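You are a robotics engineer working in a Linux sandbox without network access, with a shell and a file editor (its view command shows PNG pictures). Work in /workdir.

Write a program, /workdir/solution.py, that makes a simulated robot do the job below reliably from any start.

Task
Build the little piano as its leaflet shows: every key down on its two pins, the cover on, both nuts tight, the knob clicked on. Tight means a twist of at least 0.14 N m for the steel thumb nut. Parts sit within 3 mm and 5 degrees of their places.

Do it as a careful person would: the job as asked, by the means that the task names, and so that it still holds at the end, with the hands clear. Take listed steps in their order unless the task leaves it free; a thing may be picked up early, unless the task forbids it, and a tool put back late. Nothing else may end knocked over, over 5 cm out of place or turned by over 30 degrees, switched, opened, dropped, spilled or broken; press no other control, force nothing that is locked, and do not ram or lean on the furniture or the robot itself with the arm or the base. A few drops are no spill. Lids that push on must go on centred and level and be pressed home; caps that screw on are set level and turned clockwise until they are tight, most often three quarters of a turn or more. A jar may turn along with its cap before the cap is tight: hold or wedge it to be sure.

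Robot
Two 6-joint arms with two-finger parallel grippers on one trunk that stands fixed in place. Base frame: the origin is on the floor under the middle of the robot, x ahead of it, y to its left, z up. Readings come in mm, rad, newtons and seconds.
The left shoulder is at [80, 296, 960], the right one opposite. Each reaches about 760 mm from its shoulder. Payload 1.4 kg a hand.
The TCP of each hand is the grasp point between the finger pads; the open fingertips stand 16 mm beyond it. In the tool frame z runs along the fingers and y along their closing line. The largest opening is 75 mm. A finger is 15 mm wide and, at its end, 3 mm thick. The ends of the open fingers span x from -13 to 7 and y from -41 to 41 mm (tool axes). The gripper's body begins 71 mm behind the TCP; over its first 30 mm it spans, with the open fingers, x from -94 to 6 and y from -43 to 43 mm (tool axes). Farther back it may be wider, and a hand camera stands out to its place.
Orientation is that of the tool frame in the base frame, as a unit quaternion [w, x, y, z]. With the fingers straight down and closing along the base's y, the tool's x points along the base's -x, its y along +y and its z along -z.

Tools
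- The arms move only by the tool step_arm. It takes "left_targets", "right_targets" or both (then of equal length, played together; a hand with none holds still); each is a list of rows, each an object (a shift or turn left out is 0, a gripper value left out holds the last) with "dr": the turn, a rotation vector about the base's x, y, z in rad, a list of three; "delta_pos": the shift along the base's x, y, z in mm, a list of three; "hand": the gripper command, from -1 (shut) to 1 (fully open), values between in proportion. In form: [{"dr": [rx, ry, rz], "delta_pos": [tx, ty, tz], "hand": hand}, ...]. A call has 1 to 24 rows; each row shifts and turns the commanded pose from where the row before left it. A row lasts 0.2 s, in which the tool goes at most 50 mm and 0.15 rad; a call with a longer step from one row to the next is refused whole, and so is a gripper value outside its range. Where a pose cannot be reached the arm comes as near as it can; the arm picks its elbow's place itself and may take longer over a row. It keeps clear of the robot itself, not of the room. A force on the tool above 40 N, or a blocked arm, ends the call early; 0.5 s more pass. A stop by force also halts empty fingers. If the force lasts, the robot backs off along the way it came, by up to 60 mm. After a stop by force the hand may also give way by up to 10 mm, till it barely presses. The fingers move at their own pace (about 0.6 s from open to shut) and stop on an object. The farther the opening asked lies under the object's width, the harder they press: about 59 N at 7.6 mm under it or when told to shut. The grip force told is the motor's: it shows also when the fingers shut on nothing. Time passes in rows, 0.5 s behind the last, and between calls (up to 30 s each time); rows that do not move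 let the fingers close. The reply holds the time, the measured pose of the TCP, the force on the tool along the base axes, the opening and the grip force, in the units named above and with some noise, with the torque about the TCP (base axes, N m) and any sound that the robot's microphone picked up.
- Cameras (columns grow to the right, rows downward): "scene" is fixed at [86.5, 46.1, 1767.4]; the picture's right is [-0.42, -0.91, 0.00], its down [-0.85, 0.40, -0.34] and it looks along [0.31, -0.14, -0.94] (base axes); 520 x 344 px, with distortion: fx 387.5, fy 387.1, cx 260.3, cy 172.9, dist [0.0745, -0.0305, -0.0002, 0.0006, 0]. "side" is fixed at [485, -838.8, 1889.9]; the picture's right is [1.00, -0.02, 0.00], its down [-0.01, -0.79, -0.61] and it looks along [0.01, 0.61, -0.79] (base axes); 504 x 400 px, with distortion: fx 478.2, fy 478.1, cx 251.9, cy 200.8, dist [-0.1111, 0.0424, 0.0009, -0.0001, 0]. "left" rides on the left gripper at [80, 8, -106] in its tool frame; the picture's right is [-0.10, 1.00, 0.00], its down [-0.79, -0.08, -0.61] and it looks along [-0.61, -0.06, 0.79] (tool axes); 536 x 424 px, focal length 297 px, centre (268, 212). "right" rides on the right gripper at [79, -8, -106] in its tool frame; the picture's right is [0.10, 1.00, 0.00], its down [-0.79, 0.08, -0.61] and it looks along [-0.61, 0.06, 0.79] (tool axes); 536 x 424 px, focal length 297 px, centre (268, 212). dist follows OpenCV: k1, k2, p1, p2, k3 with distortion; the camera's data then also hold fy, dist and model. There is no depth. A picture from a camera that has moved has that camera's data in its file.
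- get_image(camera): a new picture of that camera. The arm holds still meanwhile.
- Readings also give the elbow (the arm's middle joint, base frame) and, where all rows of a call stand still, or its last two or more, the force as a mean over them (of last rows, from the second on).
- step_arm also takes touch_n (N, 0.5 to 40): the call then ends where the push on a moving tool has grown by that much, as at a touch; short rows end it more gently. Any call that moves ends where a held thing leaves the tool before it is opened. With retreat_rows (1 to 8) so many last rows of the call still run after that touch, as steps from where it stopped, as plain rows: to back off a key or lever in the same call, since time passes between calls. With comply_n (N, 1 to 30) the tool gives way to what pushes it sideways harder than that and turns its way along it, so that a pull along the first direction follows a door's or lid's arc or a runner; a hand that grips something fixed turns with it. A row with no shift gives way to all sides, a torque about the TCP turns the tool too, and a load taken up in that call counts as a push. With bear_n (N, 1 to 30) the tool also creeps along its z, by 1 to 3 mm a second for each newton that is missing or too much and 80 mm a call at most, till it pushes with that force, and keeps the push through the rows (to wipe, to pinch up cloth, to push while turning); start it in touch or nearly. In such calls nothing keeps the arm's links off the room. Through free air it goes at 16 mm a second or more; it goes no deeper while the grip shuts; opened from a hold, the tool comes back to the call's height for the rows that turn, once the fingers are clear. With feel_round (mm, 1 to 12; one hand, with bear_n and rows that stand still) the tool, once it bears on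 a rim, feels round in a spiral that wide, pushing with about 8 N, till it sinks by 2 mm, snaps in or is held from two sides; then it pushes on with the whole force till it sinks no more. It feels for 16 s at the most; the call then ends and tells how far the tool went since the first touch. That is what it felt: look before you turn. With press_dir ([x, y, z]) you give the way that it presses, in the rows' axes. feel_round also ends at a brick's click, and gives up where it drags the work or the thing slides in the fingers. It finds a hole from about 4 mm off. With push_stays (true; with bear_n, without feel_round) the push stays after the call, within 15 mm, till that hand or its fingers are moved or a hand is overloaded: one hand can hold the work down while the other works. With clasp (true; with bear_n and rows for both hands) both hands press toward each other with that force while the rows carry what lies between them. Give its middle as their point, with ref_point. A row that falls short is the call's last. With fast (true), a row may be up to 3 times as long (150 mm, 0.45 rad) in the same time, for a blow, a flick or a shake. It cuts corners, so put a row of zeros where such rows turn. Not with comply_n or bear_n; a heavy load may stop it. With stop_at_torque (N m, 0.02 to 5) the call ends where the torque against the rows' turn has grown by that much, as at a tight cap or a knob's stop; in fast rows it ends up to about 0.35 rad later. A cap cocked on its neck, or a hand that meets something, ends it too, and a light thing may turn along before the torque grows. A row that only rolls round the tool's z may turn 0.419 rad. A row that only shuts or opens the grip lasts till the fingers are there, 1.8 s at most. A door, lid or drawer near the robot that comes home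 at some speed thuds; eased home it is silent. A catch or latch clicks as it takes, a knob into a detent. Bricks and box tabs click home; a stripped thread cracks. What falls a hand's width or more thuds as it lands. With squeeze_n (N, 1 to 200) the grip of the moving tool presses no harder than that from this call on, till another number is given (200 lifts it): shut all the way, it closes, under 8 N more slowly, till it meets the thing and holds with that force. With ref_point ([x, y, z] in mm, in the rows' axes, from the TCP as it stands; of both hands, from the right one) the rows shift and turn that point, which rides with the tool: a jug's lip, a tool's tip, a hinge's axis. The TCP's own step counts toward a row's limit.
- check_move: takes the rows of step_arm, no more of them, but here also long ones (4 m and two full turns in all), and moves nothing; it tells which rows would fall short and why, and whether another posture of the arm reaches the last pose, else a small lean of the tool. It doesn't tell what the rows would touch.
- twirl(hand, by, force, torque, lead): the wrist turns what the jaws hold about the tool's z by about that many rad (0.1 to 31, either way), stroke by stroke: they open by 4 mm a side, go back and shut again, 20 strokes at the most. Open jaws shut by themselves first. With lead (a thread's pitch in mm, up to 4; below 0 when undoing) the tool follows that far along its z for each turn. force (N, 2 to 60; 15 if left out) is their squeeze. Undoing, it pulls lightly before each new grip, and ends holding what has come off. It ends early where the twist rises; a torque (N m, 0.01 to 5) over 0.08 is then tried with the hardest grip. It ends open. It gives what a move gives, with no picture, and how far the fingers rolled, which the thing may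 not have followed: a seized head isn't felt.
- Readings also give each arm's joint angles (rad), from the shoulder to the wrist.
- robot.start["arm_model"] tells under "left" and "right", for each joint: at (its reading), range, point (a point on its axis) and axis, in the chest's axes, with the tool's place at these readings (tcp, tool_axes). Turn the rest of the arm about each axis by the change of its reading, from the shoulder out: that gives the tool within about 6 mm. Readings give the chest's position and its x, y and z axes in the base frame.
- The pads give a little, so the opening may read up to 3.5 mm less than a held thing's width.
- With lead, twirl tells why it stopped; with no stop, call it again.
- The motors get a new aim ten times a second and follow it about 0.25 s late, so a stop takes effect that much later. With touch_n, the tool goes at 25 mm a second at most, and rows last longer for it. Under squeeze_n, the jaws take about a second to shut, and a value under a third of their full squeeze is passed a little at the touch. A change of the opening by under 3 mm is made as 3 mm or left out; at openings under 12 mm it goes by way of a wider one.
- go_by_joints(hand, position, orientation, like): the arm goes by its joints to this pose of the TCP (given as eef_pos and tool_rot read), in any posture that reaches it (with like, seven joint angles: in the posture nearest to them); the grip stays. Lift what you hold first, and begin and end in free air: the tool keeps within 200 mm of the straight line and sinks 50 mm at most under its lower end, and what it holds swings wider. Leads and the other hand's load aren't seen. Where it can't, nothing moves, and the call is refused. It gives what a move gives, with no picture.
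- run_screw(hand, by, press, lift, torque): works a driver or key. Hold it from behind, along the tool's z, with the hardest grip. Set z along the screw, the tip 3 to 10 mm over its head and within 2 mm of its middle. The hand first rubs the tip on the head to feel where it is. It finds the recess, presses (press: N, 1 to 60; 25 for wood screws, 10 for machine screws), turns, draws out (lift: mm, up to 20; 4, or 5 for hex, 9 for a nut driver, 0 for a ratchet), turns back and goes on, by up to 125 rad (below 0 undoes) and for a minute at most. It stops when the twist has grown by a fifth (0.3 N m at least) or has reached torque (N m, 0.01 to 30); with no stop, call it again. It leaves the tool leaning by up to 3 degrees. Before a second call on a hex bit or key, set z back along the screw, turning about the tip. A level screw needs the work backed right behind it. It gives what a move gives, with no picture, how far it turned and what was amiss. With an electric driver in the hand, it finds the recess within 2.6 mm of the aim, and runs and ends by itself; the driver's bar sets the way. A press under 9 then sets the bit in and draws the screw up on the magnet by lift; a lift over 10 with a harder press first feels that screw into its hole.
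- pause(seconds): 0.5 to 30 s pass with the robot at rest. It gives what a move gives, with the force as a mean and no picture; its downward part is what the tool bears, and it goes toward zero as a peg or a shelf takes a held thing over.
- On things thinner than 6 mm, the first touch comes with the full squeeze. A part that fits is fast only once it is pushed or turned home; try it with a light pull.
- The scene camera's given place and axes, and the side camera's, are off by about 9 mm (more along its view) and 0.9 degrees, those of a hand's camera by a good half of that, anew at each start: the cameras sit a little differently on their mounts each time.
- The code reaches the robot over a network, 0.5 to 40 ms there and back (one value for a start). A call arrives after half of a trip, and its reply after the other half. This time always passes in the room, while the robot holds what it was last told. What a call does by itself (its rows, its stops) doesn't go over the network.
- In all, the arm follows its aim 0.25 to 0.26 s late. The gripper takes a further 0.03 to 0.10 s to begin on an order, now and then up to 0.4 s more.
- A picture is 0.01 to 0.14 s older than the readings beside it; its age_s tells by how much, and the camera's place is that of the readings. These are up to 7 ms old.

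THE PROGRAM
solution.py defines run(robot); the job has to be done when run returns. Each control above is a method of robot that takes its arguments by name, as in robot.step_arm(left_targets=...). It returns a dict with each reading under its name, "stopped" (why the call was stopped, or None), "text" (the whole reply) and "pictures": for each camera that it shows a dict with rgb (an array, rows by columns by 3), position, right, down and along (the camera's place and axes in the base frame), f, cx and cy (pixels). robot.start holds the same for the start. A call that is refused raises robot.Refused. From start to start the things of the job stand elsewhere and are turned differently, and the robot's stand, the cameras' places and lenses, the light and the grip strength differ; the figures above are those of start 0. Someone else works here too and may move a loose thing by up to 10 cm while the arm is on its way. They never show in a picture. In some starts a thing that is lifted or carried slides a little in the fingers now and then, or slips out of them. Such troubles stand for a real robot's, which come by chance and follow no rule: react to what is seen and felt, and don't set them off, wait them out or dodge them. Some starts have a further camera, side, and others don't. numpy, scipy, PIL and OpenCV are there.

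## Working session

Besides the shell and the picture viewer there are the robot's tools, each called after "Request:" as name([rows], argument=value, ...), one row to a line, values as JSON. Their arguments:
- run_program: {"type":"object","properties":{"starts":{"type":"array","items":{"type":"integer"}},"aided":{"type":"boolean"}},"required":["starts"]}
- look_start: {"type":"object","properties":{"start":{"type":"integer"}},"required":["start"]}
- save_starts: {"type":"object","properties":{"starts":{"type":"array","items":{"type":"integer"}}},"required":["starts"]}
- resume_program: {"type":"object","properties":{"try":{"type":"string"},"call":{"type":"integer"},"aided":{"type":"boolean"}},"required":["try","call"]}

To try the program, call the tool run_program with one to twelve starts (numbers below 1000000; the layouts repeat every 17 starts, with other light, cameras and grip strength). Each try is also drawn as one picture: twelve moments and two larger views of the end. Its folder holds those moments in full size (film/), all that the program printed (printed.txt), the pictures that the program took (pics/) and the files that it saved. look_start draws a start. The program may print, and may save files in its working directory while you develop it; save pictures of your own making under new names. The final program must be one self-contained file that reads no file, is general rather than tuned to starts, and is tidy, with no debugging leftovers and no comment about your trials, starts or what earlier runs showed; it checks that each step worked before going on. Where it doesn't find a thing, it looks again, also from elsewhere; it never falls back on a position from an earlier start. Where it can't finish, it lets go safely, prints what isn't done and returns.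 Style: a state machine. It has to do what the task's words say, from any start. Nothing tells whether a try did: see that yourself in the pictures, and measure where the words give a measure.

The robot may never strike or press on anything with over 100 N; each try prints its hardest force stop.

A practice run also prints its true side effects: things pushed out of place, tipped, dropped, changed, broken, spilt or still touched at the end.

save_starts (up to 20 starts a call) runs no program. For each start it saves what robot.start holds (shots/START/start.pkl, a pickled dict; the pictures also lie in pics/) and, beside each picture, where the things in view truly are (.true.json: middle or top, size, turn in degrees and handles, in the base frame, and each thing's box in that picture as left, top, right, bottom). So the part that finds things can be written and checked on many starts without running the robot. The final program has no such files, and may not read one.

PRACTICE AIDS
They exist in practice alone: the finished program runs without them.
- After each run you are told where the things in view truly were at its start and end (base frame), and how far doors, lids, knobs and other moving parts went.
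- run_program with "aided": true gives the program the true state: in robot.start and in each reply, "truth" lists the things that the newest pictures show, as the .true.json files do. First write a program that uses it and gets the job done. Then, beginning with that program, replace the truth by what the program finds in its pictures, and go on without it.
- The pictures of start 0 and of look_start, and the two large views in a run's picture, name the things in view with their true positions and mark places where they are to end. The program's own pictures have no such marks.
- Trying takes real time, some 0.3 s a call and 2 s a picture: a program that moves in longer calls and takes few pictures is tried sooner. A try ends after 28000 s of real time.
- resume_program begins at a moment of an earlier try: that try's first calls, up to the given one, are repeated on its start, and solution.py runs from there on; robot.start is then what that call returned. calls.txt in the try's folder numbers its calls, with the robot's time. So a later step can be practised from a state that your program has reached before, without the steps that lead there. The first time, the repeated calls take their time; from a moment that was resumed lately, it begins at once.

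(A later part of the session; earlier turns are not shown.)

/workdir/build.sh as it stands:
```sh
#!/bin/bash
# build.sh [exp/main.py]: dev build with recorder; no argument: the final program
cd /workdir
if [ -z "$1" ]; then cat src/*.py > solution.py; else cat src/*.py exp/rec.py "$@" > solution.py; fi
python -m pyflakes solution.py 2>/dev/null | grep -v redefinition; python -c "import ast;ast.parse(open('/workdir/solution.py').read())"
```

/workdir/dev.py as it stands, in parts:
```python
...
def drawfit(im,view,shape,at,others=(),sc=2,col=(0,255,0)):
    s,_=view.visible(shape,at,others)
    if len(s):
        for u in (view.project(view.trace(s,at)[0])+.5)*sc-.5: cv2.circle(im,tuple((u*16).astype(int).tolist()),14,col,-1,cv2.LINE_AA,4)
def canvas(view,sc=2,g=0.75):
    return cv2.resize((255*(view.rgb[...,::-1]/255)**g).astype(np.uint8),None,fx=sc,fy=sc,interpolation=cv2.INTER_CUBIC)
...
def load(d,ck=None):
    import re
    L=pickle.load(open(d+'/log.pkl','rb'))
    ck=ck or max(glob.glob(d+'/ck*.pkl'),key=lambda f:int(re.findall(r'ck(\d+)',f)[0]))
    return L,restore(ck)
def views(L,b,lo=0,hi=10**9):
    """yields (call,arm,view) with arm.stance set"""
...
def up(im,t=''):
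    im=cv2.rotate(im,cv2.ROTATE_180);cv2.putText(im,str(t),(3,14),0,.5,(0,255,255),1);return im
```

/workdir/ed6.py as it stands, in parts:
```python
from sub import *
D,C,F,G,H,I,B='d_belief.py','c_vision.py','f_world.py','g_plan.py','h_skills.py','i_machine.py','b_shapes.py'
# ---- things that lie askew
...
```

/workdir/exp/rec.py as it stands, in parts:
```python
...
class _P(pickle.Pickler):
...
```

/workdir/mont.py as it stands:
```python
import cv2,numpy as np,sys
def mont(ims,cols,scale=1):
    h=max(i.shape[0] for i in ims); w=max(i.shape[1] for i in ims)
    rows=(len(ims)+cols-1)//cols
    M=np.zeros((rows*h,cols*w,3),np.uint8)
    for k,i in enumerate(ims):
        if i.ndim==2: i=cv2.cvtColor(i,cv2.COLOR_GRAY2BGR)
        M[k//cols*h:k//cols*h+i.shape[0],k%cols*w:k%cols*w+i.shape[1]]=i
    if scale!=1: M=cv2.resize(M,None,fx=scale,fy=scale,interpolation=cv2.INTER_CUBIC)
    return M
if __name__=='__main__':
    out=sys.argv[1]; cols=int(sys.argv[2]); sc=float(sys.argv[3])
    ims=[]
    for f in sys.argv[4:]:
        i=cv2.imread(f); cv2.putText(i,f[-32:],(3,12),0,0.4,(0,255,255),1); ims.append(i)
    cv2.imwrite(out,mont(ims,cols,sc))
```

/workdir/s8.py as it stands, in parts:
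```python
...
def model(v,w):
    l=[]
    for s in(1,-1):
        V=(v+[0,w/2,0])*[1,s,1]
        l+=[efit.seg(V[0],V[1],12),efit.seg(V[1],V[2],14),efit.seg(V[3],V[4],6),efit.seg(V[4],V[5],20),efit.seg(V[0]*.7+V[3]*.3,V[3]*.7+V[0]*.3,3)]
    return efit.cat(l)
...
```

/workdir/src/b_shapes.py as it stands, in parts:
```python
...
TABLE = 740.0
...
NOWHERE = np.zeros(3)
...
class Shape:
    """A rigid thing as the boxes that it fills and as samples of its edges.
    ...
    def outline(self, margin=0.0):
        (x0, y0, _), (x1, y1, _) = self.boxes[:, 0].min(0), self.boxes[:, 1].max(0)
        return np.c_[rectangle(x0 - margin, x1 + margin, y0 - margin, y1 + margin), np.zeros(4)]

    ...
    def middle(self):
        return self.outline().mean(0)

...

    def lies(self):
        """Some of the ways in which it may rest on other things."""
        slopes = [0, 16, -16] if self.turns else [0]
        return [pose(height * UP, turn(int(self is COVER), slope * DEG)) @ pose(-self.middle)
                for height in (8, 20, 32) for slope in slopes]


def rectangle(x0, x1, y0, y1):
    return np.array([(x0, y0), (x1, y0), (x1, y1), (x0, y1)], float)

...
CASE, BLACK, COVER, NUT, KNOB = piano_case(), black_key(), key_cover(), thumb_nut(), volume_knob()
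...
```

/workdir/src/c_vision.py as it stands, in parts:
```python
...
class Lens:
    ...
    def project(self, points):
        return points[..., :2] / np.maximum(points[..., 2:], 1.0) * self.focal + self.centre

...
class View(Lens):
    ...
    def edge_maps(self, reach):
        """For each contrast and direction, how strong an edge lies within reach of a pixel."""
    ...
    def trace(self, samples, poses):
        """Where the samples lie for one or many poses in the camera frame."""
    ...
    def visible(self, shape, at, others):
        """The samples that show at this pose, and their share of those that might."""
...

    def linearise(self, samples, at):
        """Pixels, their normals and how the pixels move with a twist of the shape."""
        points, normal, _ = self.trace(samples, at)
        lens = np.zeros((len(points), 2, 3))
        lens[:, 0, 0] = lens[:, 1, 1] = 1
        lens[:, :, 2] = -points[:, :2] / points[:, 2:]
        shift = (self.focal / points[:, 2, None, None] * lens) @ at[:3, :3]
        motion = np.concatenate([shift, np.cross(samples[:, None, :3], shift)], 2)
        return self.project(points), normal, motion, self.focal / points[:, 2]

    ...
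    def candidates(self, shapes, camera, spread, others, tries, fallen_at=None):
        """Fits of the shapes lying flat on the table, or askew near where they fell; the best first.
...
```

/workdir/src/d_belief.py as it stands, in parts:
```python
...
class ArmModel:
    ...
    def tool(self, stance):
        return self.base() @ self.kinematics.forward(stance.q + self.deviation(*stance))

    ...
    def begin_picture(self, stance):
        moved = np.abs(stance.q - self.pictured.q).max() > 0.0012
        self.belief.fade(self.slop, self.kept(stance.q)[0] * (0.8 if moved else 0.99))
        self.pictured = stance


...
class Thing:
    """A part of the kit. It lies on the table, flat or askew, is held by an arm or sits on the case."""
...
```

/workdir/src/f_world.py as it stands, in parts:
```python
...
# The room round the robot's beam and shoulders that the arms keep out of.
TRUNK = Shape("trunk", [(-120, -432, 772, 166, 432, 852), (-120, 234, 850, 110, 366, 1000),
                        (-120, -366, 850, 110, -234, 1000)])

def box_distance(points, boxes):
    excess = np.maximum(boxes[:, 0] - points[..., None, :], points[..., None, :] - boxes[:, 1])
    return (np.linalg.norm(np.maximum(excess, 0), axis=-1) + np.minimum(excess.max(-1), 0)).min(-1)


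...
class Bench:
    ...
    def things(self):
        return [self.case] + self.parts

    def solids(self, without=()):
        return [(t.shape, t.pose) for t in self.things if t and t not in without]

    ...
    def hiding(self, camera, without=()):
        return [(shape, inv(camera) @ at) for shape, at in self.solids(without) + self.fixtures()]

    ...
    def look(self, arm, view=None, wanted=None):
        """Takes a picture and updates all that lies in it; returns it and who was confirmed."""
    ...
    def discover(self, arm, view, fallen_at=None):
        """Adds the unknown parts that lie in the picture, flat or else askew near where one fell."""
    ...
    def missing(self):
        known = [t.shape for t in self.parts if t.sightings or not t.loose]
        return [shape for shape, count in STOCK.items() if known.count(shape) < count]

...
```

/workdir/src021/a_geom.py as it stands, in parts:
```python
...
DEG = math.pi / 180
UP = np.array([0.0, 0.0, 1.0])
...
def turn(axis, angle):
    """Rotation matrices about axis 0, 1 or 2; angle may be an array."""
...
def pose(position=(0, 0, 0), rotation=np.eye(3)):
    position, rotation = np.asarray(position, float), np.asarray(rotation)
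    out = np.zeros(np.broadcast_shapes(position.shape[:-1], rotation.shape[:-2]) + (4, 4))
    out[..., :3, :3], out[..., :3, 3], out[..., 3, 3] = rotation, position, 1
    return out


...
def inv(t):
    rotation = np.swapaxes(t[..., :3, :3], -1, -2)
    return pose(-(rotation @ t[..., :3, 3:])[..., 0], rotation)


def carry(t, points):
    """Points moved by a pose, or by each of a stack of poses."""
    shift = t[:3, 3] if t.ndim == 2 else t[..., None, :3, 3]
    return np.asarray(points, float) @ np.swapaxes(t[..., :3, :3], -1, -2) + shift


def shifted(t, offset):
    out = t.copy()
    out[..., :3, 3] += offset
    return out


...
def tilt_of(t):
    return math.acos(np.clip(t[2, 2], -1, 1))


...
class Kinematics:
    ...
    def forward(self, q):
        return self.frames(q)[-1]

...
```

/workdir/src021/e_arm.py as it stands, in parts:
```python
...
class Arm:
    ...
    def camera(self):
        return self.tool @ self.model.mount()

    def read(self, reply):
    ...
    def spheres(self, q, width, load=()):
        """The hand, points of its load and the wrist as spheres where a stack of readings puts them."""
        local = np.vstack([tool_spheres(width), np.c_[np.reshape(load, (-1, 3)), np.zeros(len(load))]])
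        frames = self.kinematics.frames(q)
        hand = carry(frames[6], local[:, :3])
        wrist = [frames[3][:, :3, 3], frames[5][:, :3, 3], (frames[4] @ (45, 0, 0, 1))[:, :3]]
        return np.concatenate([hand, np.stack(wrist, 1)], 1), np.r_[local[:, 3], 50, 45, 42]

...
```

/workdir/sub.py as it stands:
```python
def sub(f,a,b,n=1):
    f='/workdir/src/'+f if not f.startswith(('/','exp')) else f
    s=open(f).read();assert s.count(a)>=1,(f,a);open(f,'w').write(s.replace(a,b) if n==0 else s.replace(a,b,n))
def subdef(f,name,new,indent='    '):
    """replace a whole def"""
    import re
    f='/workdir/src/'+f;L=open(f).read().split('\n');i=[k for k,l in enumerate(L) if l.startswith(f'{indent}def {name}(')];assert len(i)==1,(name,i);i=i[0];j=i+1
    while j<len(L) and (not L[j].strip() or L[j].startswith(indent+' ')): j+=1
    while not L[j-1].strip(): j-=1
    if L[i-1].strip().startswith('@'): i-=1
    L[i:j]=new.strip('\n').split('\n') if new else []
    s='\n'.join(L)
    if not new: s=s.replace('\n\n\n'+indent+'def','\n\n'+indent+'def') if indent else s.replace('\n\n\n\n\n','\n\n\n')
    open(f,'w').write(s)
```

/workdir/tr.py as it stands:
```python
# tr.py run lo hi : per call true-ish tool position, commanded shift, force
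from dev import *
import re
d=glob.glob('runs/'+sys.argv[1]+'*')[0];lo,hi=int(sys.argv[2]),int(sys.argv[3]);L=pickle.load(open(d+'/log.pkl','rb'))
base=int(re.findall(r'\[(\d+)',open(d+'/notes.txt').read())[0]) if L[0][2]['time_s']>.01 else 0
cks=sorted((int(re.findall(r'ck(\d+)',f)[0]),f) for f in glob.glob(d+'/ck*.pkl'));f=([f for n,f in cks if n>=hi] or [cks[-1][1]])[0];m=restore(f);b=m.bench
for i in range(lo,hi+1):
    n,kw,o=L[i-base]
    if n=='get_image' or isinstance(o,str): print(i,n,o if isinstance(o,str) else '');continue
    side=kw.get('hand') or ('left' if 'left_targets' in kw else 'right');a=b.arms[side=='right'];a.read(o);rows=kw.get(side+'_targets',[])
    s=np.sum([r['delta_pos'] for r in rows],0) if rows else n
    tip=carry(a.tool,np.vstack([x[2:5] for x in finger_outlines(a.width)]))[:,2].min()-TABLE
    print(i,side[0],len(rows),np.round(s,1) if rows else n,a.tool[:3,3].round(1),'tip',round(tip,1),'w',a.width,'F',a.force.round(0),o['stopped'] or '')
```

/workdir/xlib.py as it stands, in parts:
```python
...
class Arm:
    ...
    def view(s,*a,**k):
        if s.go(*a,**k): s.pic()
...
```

```bash
cd /workdir && cat > z4.py <<'E'
from dev import *
BEAM=Shape('b',[(-120,-415,790,150,415,860)])
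res=[]
for d in sorted(glob.glob('runs/02[01]_start*')):
    try: L,m=load(d)
    except Exception as e: continue
    b=m.bench
    for i,(n,kw,o) in enumerate(L):
        if n!='step_arm' or isinstance(o,str): continue
        a=b.arms['right_targets' in kw]
        if o[a.side+'_eef_pos'][0]>290: continue
        a.read(o);c,r=a.spheres(a.stance.q[None],a.width)
        g=box_distance(c[0],BEAM.boxes)-r
        ct=carry(a.tool@inv(a.kinematics.forward(a.stance.q)),c[0]);gt=box_distance(ct,BEAM.boxes)-r
        short=bool(o['stopped'] or 'short' in o['text'] or 'reach' in o['text'])
        if min(g[r==0].min(),g[r>0].min())<26: res.append((round(g[r==0].min(),1),round(g[r>0].min(),1),round(gt[r==0].min(),1),round(gt[r>0].min(),1),short,d[5:],i))
for r in sorted(res)[:22]: print(r)
print()
for r in sorted(res,key=lambda r:r[1])[:14]: print(r)
print([r for r in res if r[4]])
E
python z4.py | sed 's/np.float64//g'
```

```text
((13.1), (39.1), (7.5), (34.9), False, '021_start53', 999)
((13.1), (39.1), (7.5), (34.9), True, '021_start53', 1000)
((16.0), (65.3), (9.5), (61.6), False, '021_start53', 984)
((16.1), (36.0), (9.7), (31.2), False, '021_start53', 985)
((16.3), (19.2), (12.1), (14.0), False, '021_start53', 993)
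((16.6), (19.8), (12.4), (14.5), False, '021_start53', 994)
((20.2), (22.5), (15.1), (17.1), False, '021_start53', 992)
((21.7), (75.2), (14.5), (70.0), False, '021_start53', 1009)
((22.0), (33.4), (16.3), (27.4), False, '021_start53', 1012)
((22.2), (26.9), (17.3), (21.8), False, '021_start53', 987)
((22.5), (46.2), (15.5), (40.8), False, '021_start53', 1010)
((23.3), (24.4), (18.2), (19.2), False, '021_start53', 991)
((23.6), (25.7), (18.9), (20.6), False, '021_start53', 989)
((23.6), (30.4), (18.0), (24.5), False, '021_start53', 1015)
((23.6), (32.2), (17.6), (26.2), False, '021_start53', 1014)
((23.7), (24.4), (18.7), (19.4), False, '021_start53', 990)
((24.8), (22.3), (24.5), (18.9), False, '020_start46', 254)
((24.9), (29.1), (19.9), (23.4), False, '021_start53', 1018)
((25.2), (22.3), (21.0), (17.9), False, '021_start53', 998)
((25.2), (28.8), (20.0), (23.2), False, '021_start53', 1019)
((25.5), (28.9), (20.1), (23.3), False, '021_start53', 1020)
((25.5), (30.0), (19.9), (24.1), False, '021_start53', 1017)

((46.5), (-2.3), (46.9), (2.1), False, '020_start43', 1017)
((44.2), (-1.8), (44.8), (2.6), False, '020_start43', 1016)
((46.8), (-0.8), (46.7), (3.7), False, '021_start60', 1011)
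((44.2), (-0.4), (44.2), (4.0), False, '021_start60', 1010)
((44.3), (0.5), (44.9), (4.9), False, '020_start43', 1015)
((44.0), (0.5), (44.0), (4.9), False, '021_start60', 1009)
((44.0), (1.5), (44.0), (5.9), False, '021_start60', 1008)
((43.6), (1.9), (43.7), (6.3), False, '021_start60', 1007)
((44.1), (2.0), (44.6), (6.4), False, '020_start43', 1014)
((44.5), (2.5), (45.3), (7.0), False, '020_start43', 1013)
((44.1), (3.6), (44.0), (8.0), False, '021_start60', 1006)
((44.4), (4.0), (44.7), (8.4), False, '020_start43', 1012)
((43.8), (5.3), (43.3), (9.7), False, '021_start60', 1005)
((44.1), (6.0), (44.0), (10.4), False, '020_start43', 1011)
[((27.9), (23.4), (21.4), (16.6), True, '020_start42', 110), ((27.7), (23.1), (21.3), (16.5), True, '020_start42', 112), ((27.7), (23.0), (21.3), (16.4), True, '020_start42', 114), ((27.7), (23.0), (21.3), (16.4), True, '020_start42', 116), ((27.6), (23.0), (21.3), (16.3), True, '020_start42', 119), ((27.6), (22.9), (21.3), (16.2), True, '020_start42', 121), ((27.6), (22.9), (21.2), (16.2), True, '020_start42', 123), ((27.6), (22.8), (21.2), (16.1), True, '020_start42', 125), ((27.7), (23.0), (21.2), (16.3), True, '020_start42', 127), ((27.7), (23.0), (21.2), (16.2), True, '020_start42', 129), ((27.7), (23.0), (21.2), (16.2), True, '020_start42', 131), ((27.7), (23.0), (21.2), (16.2), True, '020_start42', 133), ((27.6), (22.9), (21.1), (16.1), True, '020_start42', 135), ((27.6), (22.9), (21.1), (16.1), True, '020_start42', 137), ((27.6), (22.8), (21.1), (16.0), True, '020_start42', 139), ((27.6), (22.8), (21.1), (16.0), True, '020_start42', 141), ((27.6), (22.8), (21.1), (16.0), True, '020_start42', 143), ((27.6), (22.9), (20.9), (16.0), True, '020_start42', 145), ((27.6), (22.8), (21.0), (16.0), True, '020_start42', 147), ((27.6),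 (22.8), (21.0), (16.0), True, '020_start42', 149), ((27.6), (22.8), (21.0), (16.0), True, '020_start42', 151), ((27.6), (22.8), (21.0), (16.0), True, '020_start42', 153), ((27.6), (22.7), (20.9), (15.9), True, '020_start42', 155), ((27.6), (22.7), (20.9), (15.9), True, '020_start42', 157), ((27.5), (22.7), (20.9), (15.8), True, '020_start42', 159), ((27.5), (22.7), (20.9), (15.8), True, '020_start42', 161), ((27.5), (22.7), (20.9), (15.8), True, '020_start42', 163), ((27.5), (22.6), (20.9), (15.8), True, '020_start42', 165), ((27.6), (22.7), (20.9), (15.9), True, '020_start42', 167), ((27.6), (22.7), (20.9), (15.9), True, '020_start42', 169), ((27.6), (22.7), (20.9), (15.9), True, '020_start42', 171), ((27.6), (22.7), (20.9), (15.9), True, '020_start42', 173), ((27.6), (22.6), (20.9), (15.8), True, '020_start42', 176), ((27.6), (22.6), (20.9), (15.8), True, '020_start42', 178), ((27.6), (22.6), (20.9), (15.8), True, '020_start42', 180), ((27.5), (22.6), (20.8), (15.7), True, '020_start42', 183), ((27.5), (22.6), (20.8), (15.7), True, '020_start42', 185), ((27.5), (22.5), (20.8), (15.7), True, '020_start42', 188), ((27.5), (22.5), (20.8), (15.7), True, '020_start42', 190), ((83.6), (24.6), (82.9), (22.0), True, '020_start43', 836), ((28.0), (23.7), (28.0), (20.6), True, '020_start46', 171), ((27.9), (23.7), (28.0), (20.6), True, '020_start46', 173), ((28.0), (23.7), (28.0), (20.6), True, '020_start46', 175), ((27.9), (23.5), (27.9), (20.4), True, '020_start46', 177), ((27.9), (23.5), (27.9), (20.4), True, '020_start46', 179), ((27.9), (23.5), (27.9), (20.4), True, '020_start46', 181), ((27.8), (23.5), (27.9), (20.4), True, '020_start46', 183), ((27.8), (23.4), (27.8), (20.3), True, '020_start46', 185), ((27.8), (23.4), (27.8), (20.3), True, '020_start46', 187), ((27.8),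 (23.4), (27.8), (20.3), True, '020_start46', 189), ((27.8), (23.4), (27.8), (20.3), True, '020_start46', 191), ((27.7), (23.3), (27.7), (20.1), True, '020_start46', 193), ((27.7), (23.3), (27.7), (20.1), True, '020_start46', 195), ((27.7), (23.4), (27.8), (20.3), True, '020_start46', 197), ((27.7), (23.4), (27.8), (20.3), True, '020_start46', 199), ((27.7), (23.4), (27.8), (20.3), True, '020_start46', 201), ((27.6), (23.2), (27.7), (20.1), True, '020_start46', 204), ((27.6), (23.2), (27.7), (20.1), True, '020_start46', 206), ((27.6), (23.2), (27.7), (20.1), True, '020_start46', 208), ((27.6), (23.2), (27.7), (20.1), True, '020_start46', 210), ((27.5), (23.2), (27.6), (20.1), True, '020_start46', 212), ((27.5), (23.1), (27.6), (20.0), True, '020_start46', 214), ((28.0), (23.1), (27.8), (19.9), True, '020_start46', 216), ((27.9), (23.0), (27.8), (19.8), True, '020_start46', 218), ((28.0), (22.9), (27.7), (19.5), True, '020_start46', 220), ((27.9), (22.8), (27.5), (19.4), True, '020_start46', 222), ((27.9), (22.7), (27.6), (19.4), True, '020_start46', 224), ((27.8), (22.7), (27.5), (19.3), True, '020_start46', 226), ((27.9), (22.8), (27.7), (19.5), True, '020_start46', 228), ((27.8), (22.7), (27.7), (19.5), True, '020_start46', 230), ((27.8), (22.6), (27.6), (19.4), True, '020_start46', 232), ((27.8), (22.6), (27.6), (19.4), True, '020_start46', 234), ((27.9), (22.5), (27.5), (19.2), True, '020_start46', 236), ((27.9), (22.5), (27.4), (19.1), True, '020_start46', 238), ((27.7), (22.5), (27.4), (19.1), True, '020_start46', 240), ((27.8), (22.4), (27.4), (19.0), True, '020_start46', 242), ((27.7), (22.4), (27.4), (19.0), True, '020_start46', 244), ((27.8), (22.4), (27.3), (19.0), True, '020_start46', 246), ((27.7), (22.3), (27.3), (19.0), True, '020_start46', 248), ((27.7),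 (22.2), (27.3), (18.9), True, '020_start46', 250), ((27.7), (22.2), (27.3), (18.9), True, '020_start46', 252), ((13.1), (39.1), (7.5), (34.9), True, '021_start53', 1000)]
```

```bash
cd /workdir && python - <<'E'
from sub import *
sub('f_world.py','''[(-120, -432, 772, 166, 432, 852), (-120, 234, 850, 110, 366, 1000),
                        (-120, -366, 850, 110, -234, 1000)])''','''[(-120, -432, 788, 166, 432, 852), (-120, -432, 775, 155, 432, 852),
                        (-120, 234, 850, 110, 366, 1000), (-120, -366, 850, 110, -234, 1000)])''')
E
for s in - 100 200 300 400 500 600; do python t5.py $s 2; done
```

```text
2 RRfRfRRfRfRfRRRfRfRfRM(63,0)RRRL 8
2 fRRfRfRfRfRfRfRRRfRfRfRM(45,0)RRRL 9
2 RRfRfRRfRfRfRRRfRfRfRM(45,0)RRRL 8
2 RRfRfRRfRfRfRRfRfRfRfRM(63,0)RRRL 9
2 RRfRfRRfRfRfRRRfRfRfRM(63,0)RRRL 8
2 RRRfRRfRfRfRRRfRfRfRM(45,0)RRRL 7
2 RRfRfRRfRfRfRRRRfRfRM(63,0)RRRL 7
```

```bash
cd /workdir && grep -E "TROUBLE|survey|FERRY|MOUNT|== ck" runs/021_start51/notes.txt | tail -22 | cut -c1-150; cat >> dev.py <<'E'
Thing.fallen=None;Bench.searches=0;Bench.as_pictured=None
E
cat pm2.py
```

```text
[700 1452s] TROUBLE CHOOSE 6 no white key E/B was found
[802 1784s] survey False ['white key E/B'] 16
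[803 1785s] == ck 803 CHOOSE 6
[803 1785s] TROUBLE CHOOSE 6 no white key E/B was found
[920 2154s] survey False ['white key E/B'] 16
[921 2156s] == ck 921 CHOOSE 6
[921 2156s] TROUBLE CHOOSE 6 no white key E/B was found
[1031 2528s] survey False ['white key E/B'] 16
[1032 2529s] == ck 1032 CHOOSE 6
[1032 2529s] TROUBLE CHOOSE 6 no white key E/B was found
[1139 2885s] survey False ['white key E/B'] 16
[1140 2887s] == ck 1140 CHOOSE 6
[1140 2887s] TROUBLE CHOOSE 6 no white key E/B was found
[1243 3199s] survey False ['white key E/B'] 16
[1244 3201s] == ck 1244 CHOOSE 6
[1244 3201s] TROUBLE CHOOSE 6 no white key E/B was found
[1342 3508s] survey False ['white key E/B'] 16
[1343 3510s] == ck 1343 CHOOSE 6
[1343 3510s] TROUBLE CHOOSE 6 no white key E/B was found
[1434 3811s] survey False ['white key E/B'] 16
[1435 3813s] == ck 1435 CHOOSE 6
[1435 3813s] TROUBLE CHOOSE 6 no white key E/B was found
# pm2.py cols scale run:lo-hi[:n] ... ; env CROP
from dev import *
ims=[];sc=float(sys.argv[2]);c=[int(x) for x in os.environ.get('CROP','0,0,536,424').split(',')]
for a in sys.argv[3:]:
    p=a.split(':');d=glob.glob('runs/*'+p[0])[-1] if not p[0].startswith('0') else glob.glob('runs/'+p[0]+'*')[0]
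    import re
    L=pickle.load(open(d+'/log.pkl','rb'));base=int(re.findall(r'\[(\d+)',open(d+'/notes.txt').read())[0]) if L[0][2]['time_s']>.01 else 0
    lo,hi=map(int,p[1].split('-'));K=[i for i in range(lo,min(hi+1,len(L)+base)) if L[i-base][0]=='get_image' and L[i-base][1]['camera'] in('left','right')]
    if len(p)>2: K=[K[j] for j in np.linspace(0,len(K)-1,int(p[2])).astype(int)]
    for i in K:
        rgb=list(L[i-base][2]['pictures'].values())[0]['rgb']
        im=cv2.rotate((255*(rgb[...,::-1]/255)**.75).astype(np.uint8),cv2.ROTATE_180)[c[1]:c[3],c[0]:c[2]];im=cv2.resize(im,None,fx=sc,fy=sc,interpolation=cv2.INTER_CUBIC);cv2.putText(im,f'{p[0][-2:]} {i}',(3,14),0,.5,(0,255,255),1);ims.append(im)
cv2.imwrite('v/a.png',mont(ims,int(sys.argv[1])))
```

```bash
cd /workdir && grep -E "TROUBLE|survey|FERRY|MOUNT|== ck" runs/021_start51/notes.txt | awk -F'[[ ]' '$2>500 && $2<700' | cut -c1-150; cat > z5.py <<'E'
from dev import *
d,ck,lo,hi=sys.argv[1],sys.argv[2],int(sys.argv[3]),int(sys.argv[4]);lost=np.r_[float(sys.argv[5]),float(sys.argv[6]),TABLE]
L,m=load('runs/'+d,glob.glob(f'runs/{d}/ck{ck}_*')[0]);b=m.bench
print([s.name for s in b.missing()],len(b.parts))
ims=[]
for i,a,v in views(L,b,lo,hi):
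    a.model.begin_picture(a.stance);n0=list(b.parts);b.hints=[];t0=time.time()
    _,seen=b.look(a,v)
    if b.missing(): b.discover(a,v,lost)
    new=[t for t in b.parts if t not in n0];ask=[t for t in b.parts if t.askew]
    dist=np.linalg.norm(a.camera[:3,3]-lost)
    print(i,round(dist),round(time.time()-t0,1),'new',[(t.shape.name,t.askew) for t in new],'hints',[(s.name[:12],at[:3,3].round().tolist()) for s,at in b.hints],[(t.middle.round(1).tolist(),round(tilt_of(t.pose)/DEG,1),t in seen,t.misses) for t in ask])
    if (new or ask or b.hints) and len(ims)<6:
        im=canvas(v,1.3)
        for s,at in [(t.shape,t.pose) for t in set(new+ask)]: drawfit(im,v,s,inv(a.camera)@at,sc=1.3)
        for s,at in b.hints: drawfit(im,v,s,inv(a.camera)@at,sc=1.3,col=(0,0,255))
        ims.append(up(im,i))
if ims: cv2.imwrite('v/a.png',mont(ims,3))
pickle.dump(None,open('/tmp/x','wb'));_P(open('/tmp/z5.pkl','wb')).dump(m)
E
```

```text
[531 932s] == ck 531 CHOOSE 6
[531 932s] MOUNT white key E/B [439. -15.] -42 R at [  0. -89.  19.] yaw 90 tilt 35 
[551 949s] TROUBLE SET_DOWN 6 the white key E/B slipped out of the fingers
[655 1306s] survey False ['white key E/B'] 16
[656 1307s] == ck 656 CHOOSE 6
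[656 1307s] TROUBLE CHOOSE 6 no white key E/B was found
[699 1451s] TROUBLE SURVEY 6 the right arm was stopped on its way
```

```bash
cd /workdir && python tr.py 021_start51 545 553 | cut -c1-120; python z5.py 021_start51 656 551 600 400 100 | cut -c1-230
```

```text
545 r 2 [ 0.3  0.7 -0.4] [404.8 -51.6 760.6] tip 6.2 w 34.1 F [-1. -0.  1.] 
546 r 2 [ 0.2  0.5 -0.4] [405.2 -51.3 758.7] tip 4.3 w 34.1 F [-2. -1.  1.] 
547 r 2 [0 0 0] [405.4 -51.1 759.2] tip 4.8 w 19.0 F [-1. -1.  0.] 
548 r 7 [ 0.3 -0.3 28.1] [403.5 -52.6 781.7] tip 27.3 w 19.0 F [ 0.  0. -1.] 
549 get_image 
550 r 21 [135.7  88.2  36.5] [530.8  31.7 844.2] tip 89.9 w 0.0 F [-0.  0. -0.] stopped in row 12 (right hand): the held
551 r 0 pause [531.   31.4 843.9] tip 89.6 w 0.0 F [-0.  0. -0.] 
552 r 18 [  6.3 -64.4   2.9] [534.9 -31.6 852.8] tip 97.8 w 4.1 F [-3. -2. -0.] 
553 get_image 
['white key E/B'] 16Traceback (most recent call last):
  File "/workdir/z5.py", line 9, in <module>
    if b.missing(): b.discover(a,v,lost)
                    ~~~~~~~~~~^^^^^^^^^^
  File "/workdir/src/f_world.py", line 218, in discover
    for _, fit in view.candidates([shape], arm.camera, spread, self.hiding(arm.camera), 24, fallen_at):
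                  ~~~~~~~~~~~~~~~^^^^^^^^^^^^^^^^^^^^^^^^^^^^^^^^^^^^^^^^^^^^^^^^^^^^^^^^^^^^^^^^^^^^^
  File "/workdir/src/c_vision.py", line 295, in candidates
    doubt += tumbled_spread(shape, inv(camera) @ at)
             ^^^^^^^^^^^^^^
NameError: name 'tumbled_spread' is not defined
```

```bash
cd /workdir && grep -n -A12 "def tumbled_spread" ed6.py | head -30; ./build.sh; python -m pyflakes solution.py; python -c "import pyflakes" 
```

```text
93:def tumbled_spread(shape, at):
94-    """The twist covariance of a thing, at a pose before the camera, whose tilt and distance are vague."""
95-    about, sight = adjoint(pose(shape.core)), np.r_[8 * unit(inv(at)[:3, 3] - shape.core), NOWHERE]
96-    return about @ spread_of(1, 0.13) @ about.T + np.outer(sight, sight)
97-''')
98-sub(B,'''        return self.outline().mean(0)
99-''','''        return self.outline().mean(0)
100-
101-    @property
102-    def core(self):
103-        return self.middle + self.height / 2 * UP
104-
105-    def lies(self):
python3.13: No module named pyflakes
Traceback (most recent call last):
  File "<string>", line 1, in <module>
    import pyflakes
ModuleNotFoundError: No module named 'pyflakes'
```

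```bash
cd /workdir && sed -n 80,97p ed6.py; cat > undefined.py <<'E'
# undefined / unused names in solution.py
import ast,builtins,symtable,sys,re
src=open('/workdir/solution.py').read();top=symtable.symtable(src,'s','exec')
G={s.get_name() for s in top.get_symbols() if s.is_assigned() or s.is_imported() or s.is_namespace()}|set(dir(builtins))
def walk(t):
    for s in t.get_symbols():
        if s.is_global() and s.is_referenced() and s.get_name() not in G: print('UNDEFINED',s.get_name(),'in',t.get_name())
    for c in t.get_children(): walk(c)
walk(top)
if len(sys.argv)>1:
    T=ast.parse(src)
    names=[n.name for n in ast.walk(T) if isinstance(n,(ast.FunctionDef,ast.ClassDef))]+[s.get_name() for s in top.get_symbols() if s.is_assigned()]+[n.attr for n in ast.walk(T) if isinstance(n,ast.Attribute) and isinstance(n.ctx,ast.Store)]
    print('once:',[n for n in set(names) if len(re.findall(r'\b'+n+r'\b',src))<2])
    print('long:',sum(len(l)>120 for l in src.split('\n')),'lines',src.count('\n'))
E
sed -i 's#^python -m pyflakes.*#python undefined.py#' build.sh; python undefined.py 1
```

```text
            tried.append((shape, middle, at[:3, :3]))
            to_part = adjoint(inv(at))
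            doubt = to_part @ spread @ to_part.T + flat_spread(shape, 3, 3 * DEG)
            if not flat:
                doubt += tumbled_spread(shape, inv(camera) @ at)
            fit = self.fit(shape, inv(camera) @ at, doubt, others)
            if fit:
                found.append((shape, fit))
        return sorted(found, key=lambda f: -merit(f[1]))
''')
sub(C,"    local = carry(inv(at), point + UP)\n","    local = carry(inv(at), point)\n")
open(C,'a').write('''

def tumbled_spread(shape, at):
    """The twist covariance of a thing, at a pose before the camera, whose tilt and distance are vague."""
    about, sight = adjoint(pose(shape.core)), np.r_[8 * unit(inv(at)[:3, 3] - shape.core), NOWHERE]
    return about @ spread_of(1, 0.13) @ about.T + np.outer(sight, sight)
''')
UNDEFINED tumbled_spread in candidates
once: ['finish', 'tilt_of', 'settle', 'set_down', 'lift_off', 'jacobian', 'move_case', 'tighten', 'put_back', 'orient', 'from_reading', 'straighten']
long: 12 lines 2474
```

```bash
cd /workdir && wc -l a_geom.py c_vision.py; head -c 600 a_geom.py; cat c_vision.py >> src/c_vision.py; rm c_vision.py; ./build.sh; python z5.py 021_start51 656 551 600 531 31 | cut -c1-230
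```

```text
 155 a_geom.py
   6 c_vision.py
 161 total
import math

import cv2
import numpy as np
from scipy.spatial.transform import Rotation

# --------------------------------------------------------------------------
# Rigid motions (4 x 4 matrices, mm and rad)
# --------------------------------------------------------------------------
DEG = math.pi / 180
UP = np.array([0.0, 0.0, 1.0])
FINGERS_DOWN = np.diag([-1.0, 1.0, -1.0])


def turn(axis, angle):
    """Rotation matrices about axis 0, 1 or 2; angle may be an array."""
    c, s = np.cos(angle), np.sin(angle)
    i, j = (axis + 1) % 3, (axis + 2) % 3
    out = np.zeros(np.shape(c) + (3, 3)['white key E/B'] 16
553 270 8.8 new [] hints [] []
558 283 5.6 new [] hints [('white key E/', [481.0, -14.0, 745.0])] []
560 302 4.4 new [] hints [] []
563 260 7.0 new [] hints [] []
565 249 11.0 new [] hints [('white key E/', [584.0, 116.0, 761.0]), ('white key E/', [568.0, 131.0, 763.0])] []
569 293 6.7 new [] hints [('white key E/', [407.0, -0.0, 747.0]), ('white key E/', [412.0, -6.0, 757.0])] []
574 319 5.5 new [] hints [] []
577 331 5.8 new [] hints [('white key E/', [548.0, 25.0, 758.0])] []
580 336 10.2 new [] hints [] []
585 296 3.3 new [] hints [] []
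589 296 4.7 new [] hints [('white key E/', [426.0, 7.0, 771.0]), ('white key E/', [417.0, 5.0, 758.0]), ('white key E/', [588.0, 105.0, 764.0]), ('white key E/', [552.0, 18.0, 753.0]), ('white key E/', [588.0, 108.0, 762.0])] []
592 499 6.1 new [] hints [] []
596 501 1.2 new [] hints [] []
598 473 4.2 new [] hints [] []
600 446 4.3 new [] hints [('white key E/', [527.0, 169.0, 769.0]), ('white key E/', [576.0, 140.0, 766.0]), ('white key E/', [517.0, 184.0, 764.0])] []Traceback (most recent call last):
  File "/workdir/z5.py", line 19, in <module>
    pickle.dump(None,open('/tmp/x','wb'));_P(open('/tmp/z5.pkl','wb')).dump(m)
                                          ^^
NameError: name '_P' is not defined. Did you mean: 'UP'?
```

View /workdir/v/a.png

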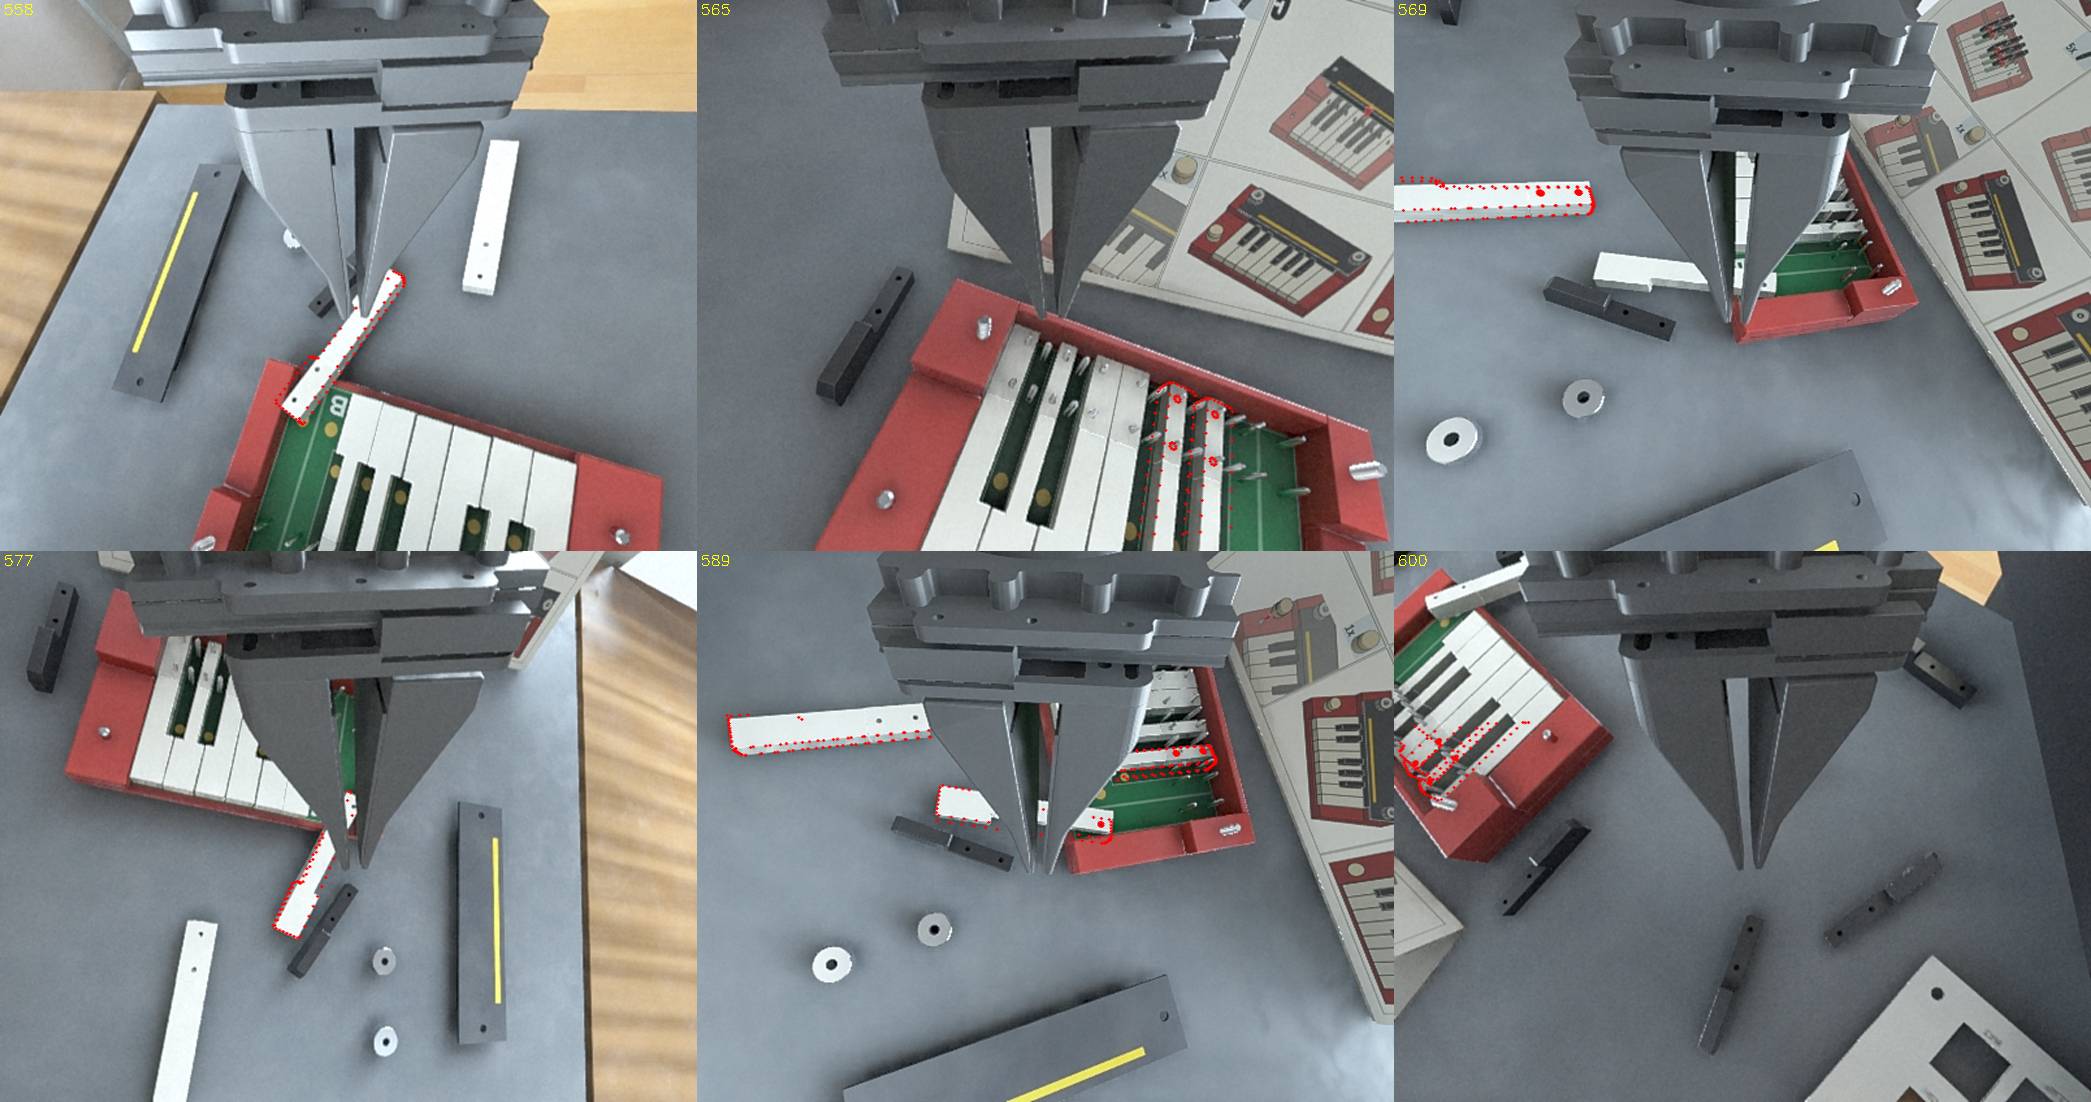

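```bash
cd /workdir && rm a_geom.py && python - <<'E'
from sub import *
sub('c_vision.py','''    def linearise(self, samples, at):''','''    def without(self, solids):
        """The same picture without the edges that the solids account for."""
        mask, rest = np.ones_like(self.free), copy.copy(self)
        for i, (shape, at) in enumerate(solids):
            points, normal, _ = self.trace(self.visible(shape, at, solids[:i] + solids[i + 1:])[0], at)
            along = 4.5 * self.focal / points[:, 2:] * normal[:, ::-1] * (1, -1)
            ends = self.project(points)[:, None] + np.stack([along, -along], 1)
            cv2.polylines(mask, np.round(ends).astype(np.int32), False, 0, 4)
        rest.maps = {0: self.edge_maps(0) * mask}
        return rest

    def linearise(self, samples, at):''')
subdef('b_shapes.py','lies','''
    def lies(self):
        """Some of the ways in which it may rest on other things."""
        out = []
        for height, slope in itertools.product((0, 14, 26, 37), (0, 9, -9, 18, -18) if self.turns else (0,)):
            sloped = pose(NOWHERE, turn(int(self is COVER), slope * DEG))
            out.append(shifted(sloped, (height - carry(sloped, self.outline())[:, 2].min()) * UP))
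        return [lie for lie in out[1:] if carry(lie, self.middle)[2] < 42]
''')
sub('f_world.py','''                for _, fit in view.candidates([shape], arm.camera, spread, self.hiding(arm.camera), 24, fallen_at):
''','''                others = self.hiding(arm.camera)
                for _, fit in view.without(others).candidates([shape], arm.camera, spread, others, 24, fallen_at):
''')
E
sed -i '$d' z5.py; python z5.py 021_start51 656 551 600 531 31 | cut -c1-230
```

```text
['white key E/B'] 16
553 270 8.2 new [] hints [] []
558 283 4.6 new [] hints [('white key E/', [481.0, -14.0, 744.0]), ('white key E/', [481.0, -14.0, 745.0]), ('white key E/', [481.0, -14.0, 746.0]), ('white key E/', [481.0, -14.0, 745.0])] []
560 302 3.9 new [] hints [] []
563 260 6.0 new [] hints [] []
565 249 9.6 new [('white key E/B', True)] hints [] [([650.4, 166.6, 800.5], 38.1, False, 0)]
569 293 3.5 new [] hints [] [([650.4, 166.5, 800.5], 38.1, False, 0)]
574 319 2.9 new [] hints [] [([650.4, 166.5, 800.5], 38.1, False, 0)]
577 331 2.2 new [] hints [] [([650.5, 166.4, 800.5], 38.1, False, 0)]
580 336 5.1 new [] hints [] [([650.5, 166.3, 800.6], 38.1, False, 0)]
585 296 3.1 new [] hints [] [([650.5, 166.3, 800.6], 38.1, False, 0)]
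589 296 2.3 new [] hints [] [([650.5, 166.3, 800.6], 38.1, False, 0)]
592 499 4.9 new [] hints [] [([650.5, 166.2, 800.6], 38.1, False, 0)]
596 501 0.9 new [] hints [] [([650.5, 166.3, 800.6], 38.1, False, 0)]
598 473 3.0 new [] hints [] [([650.5, 166.3, 800.6], 38.1, False, 0)]
600 446 2.4 new [] hints [] [([650.5, 166.3, 800.6], 38.1, False, 0)]
```

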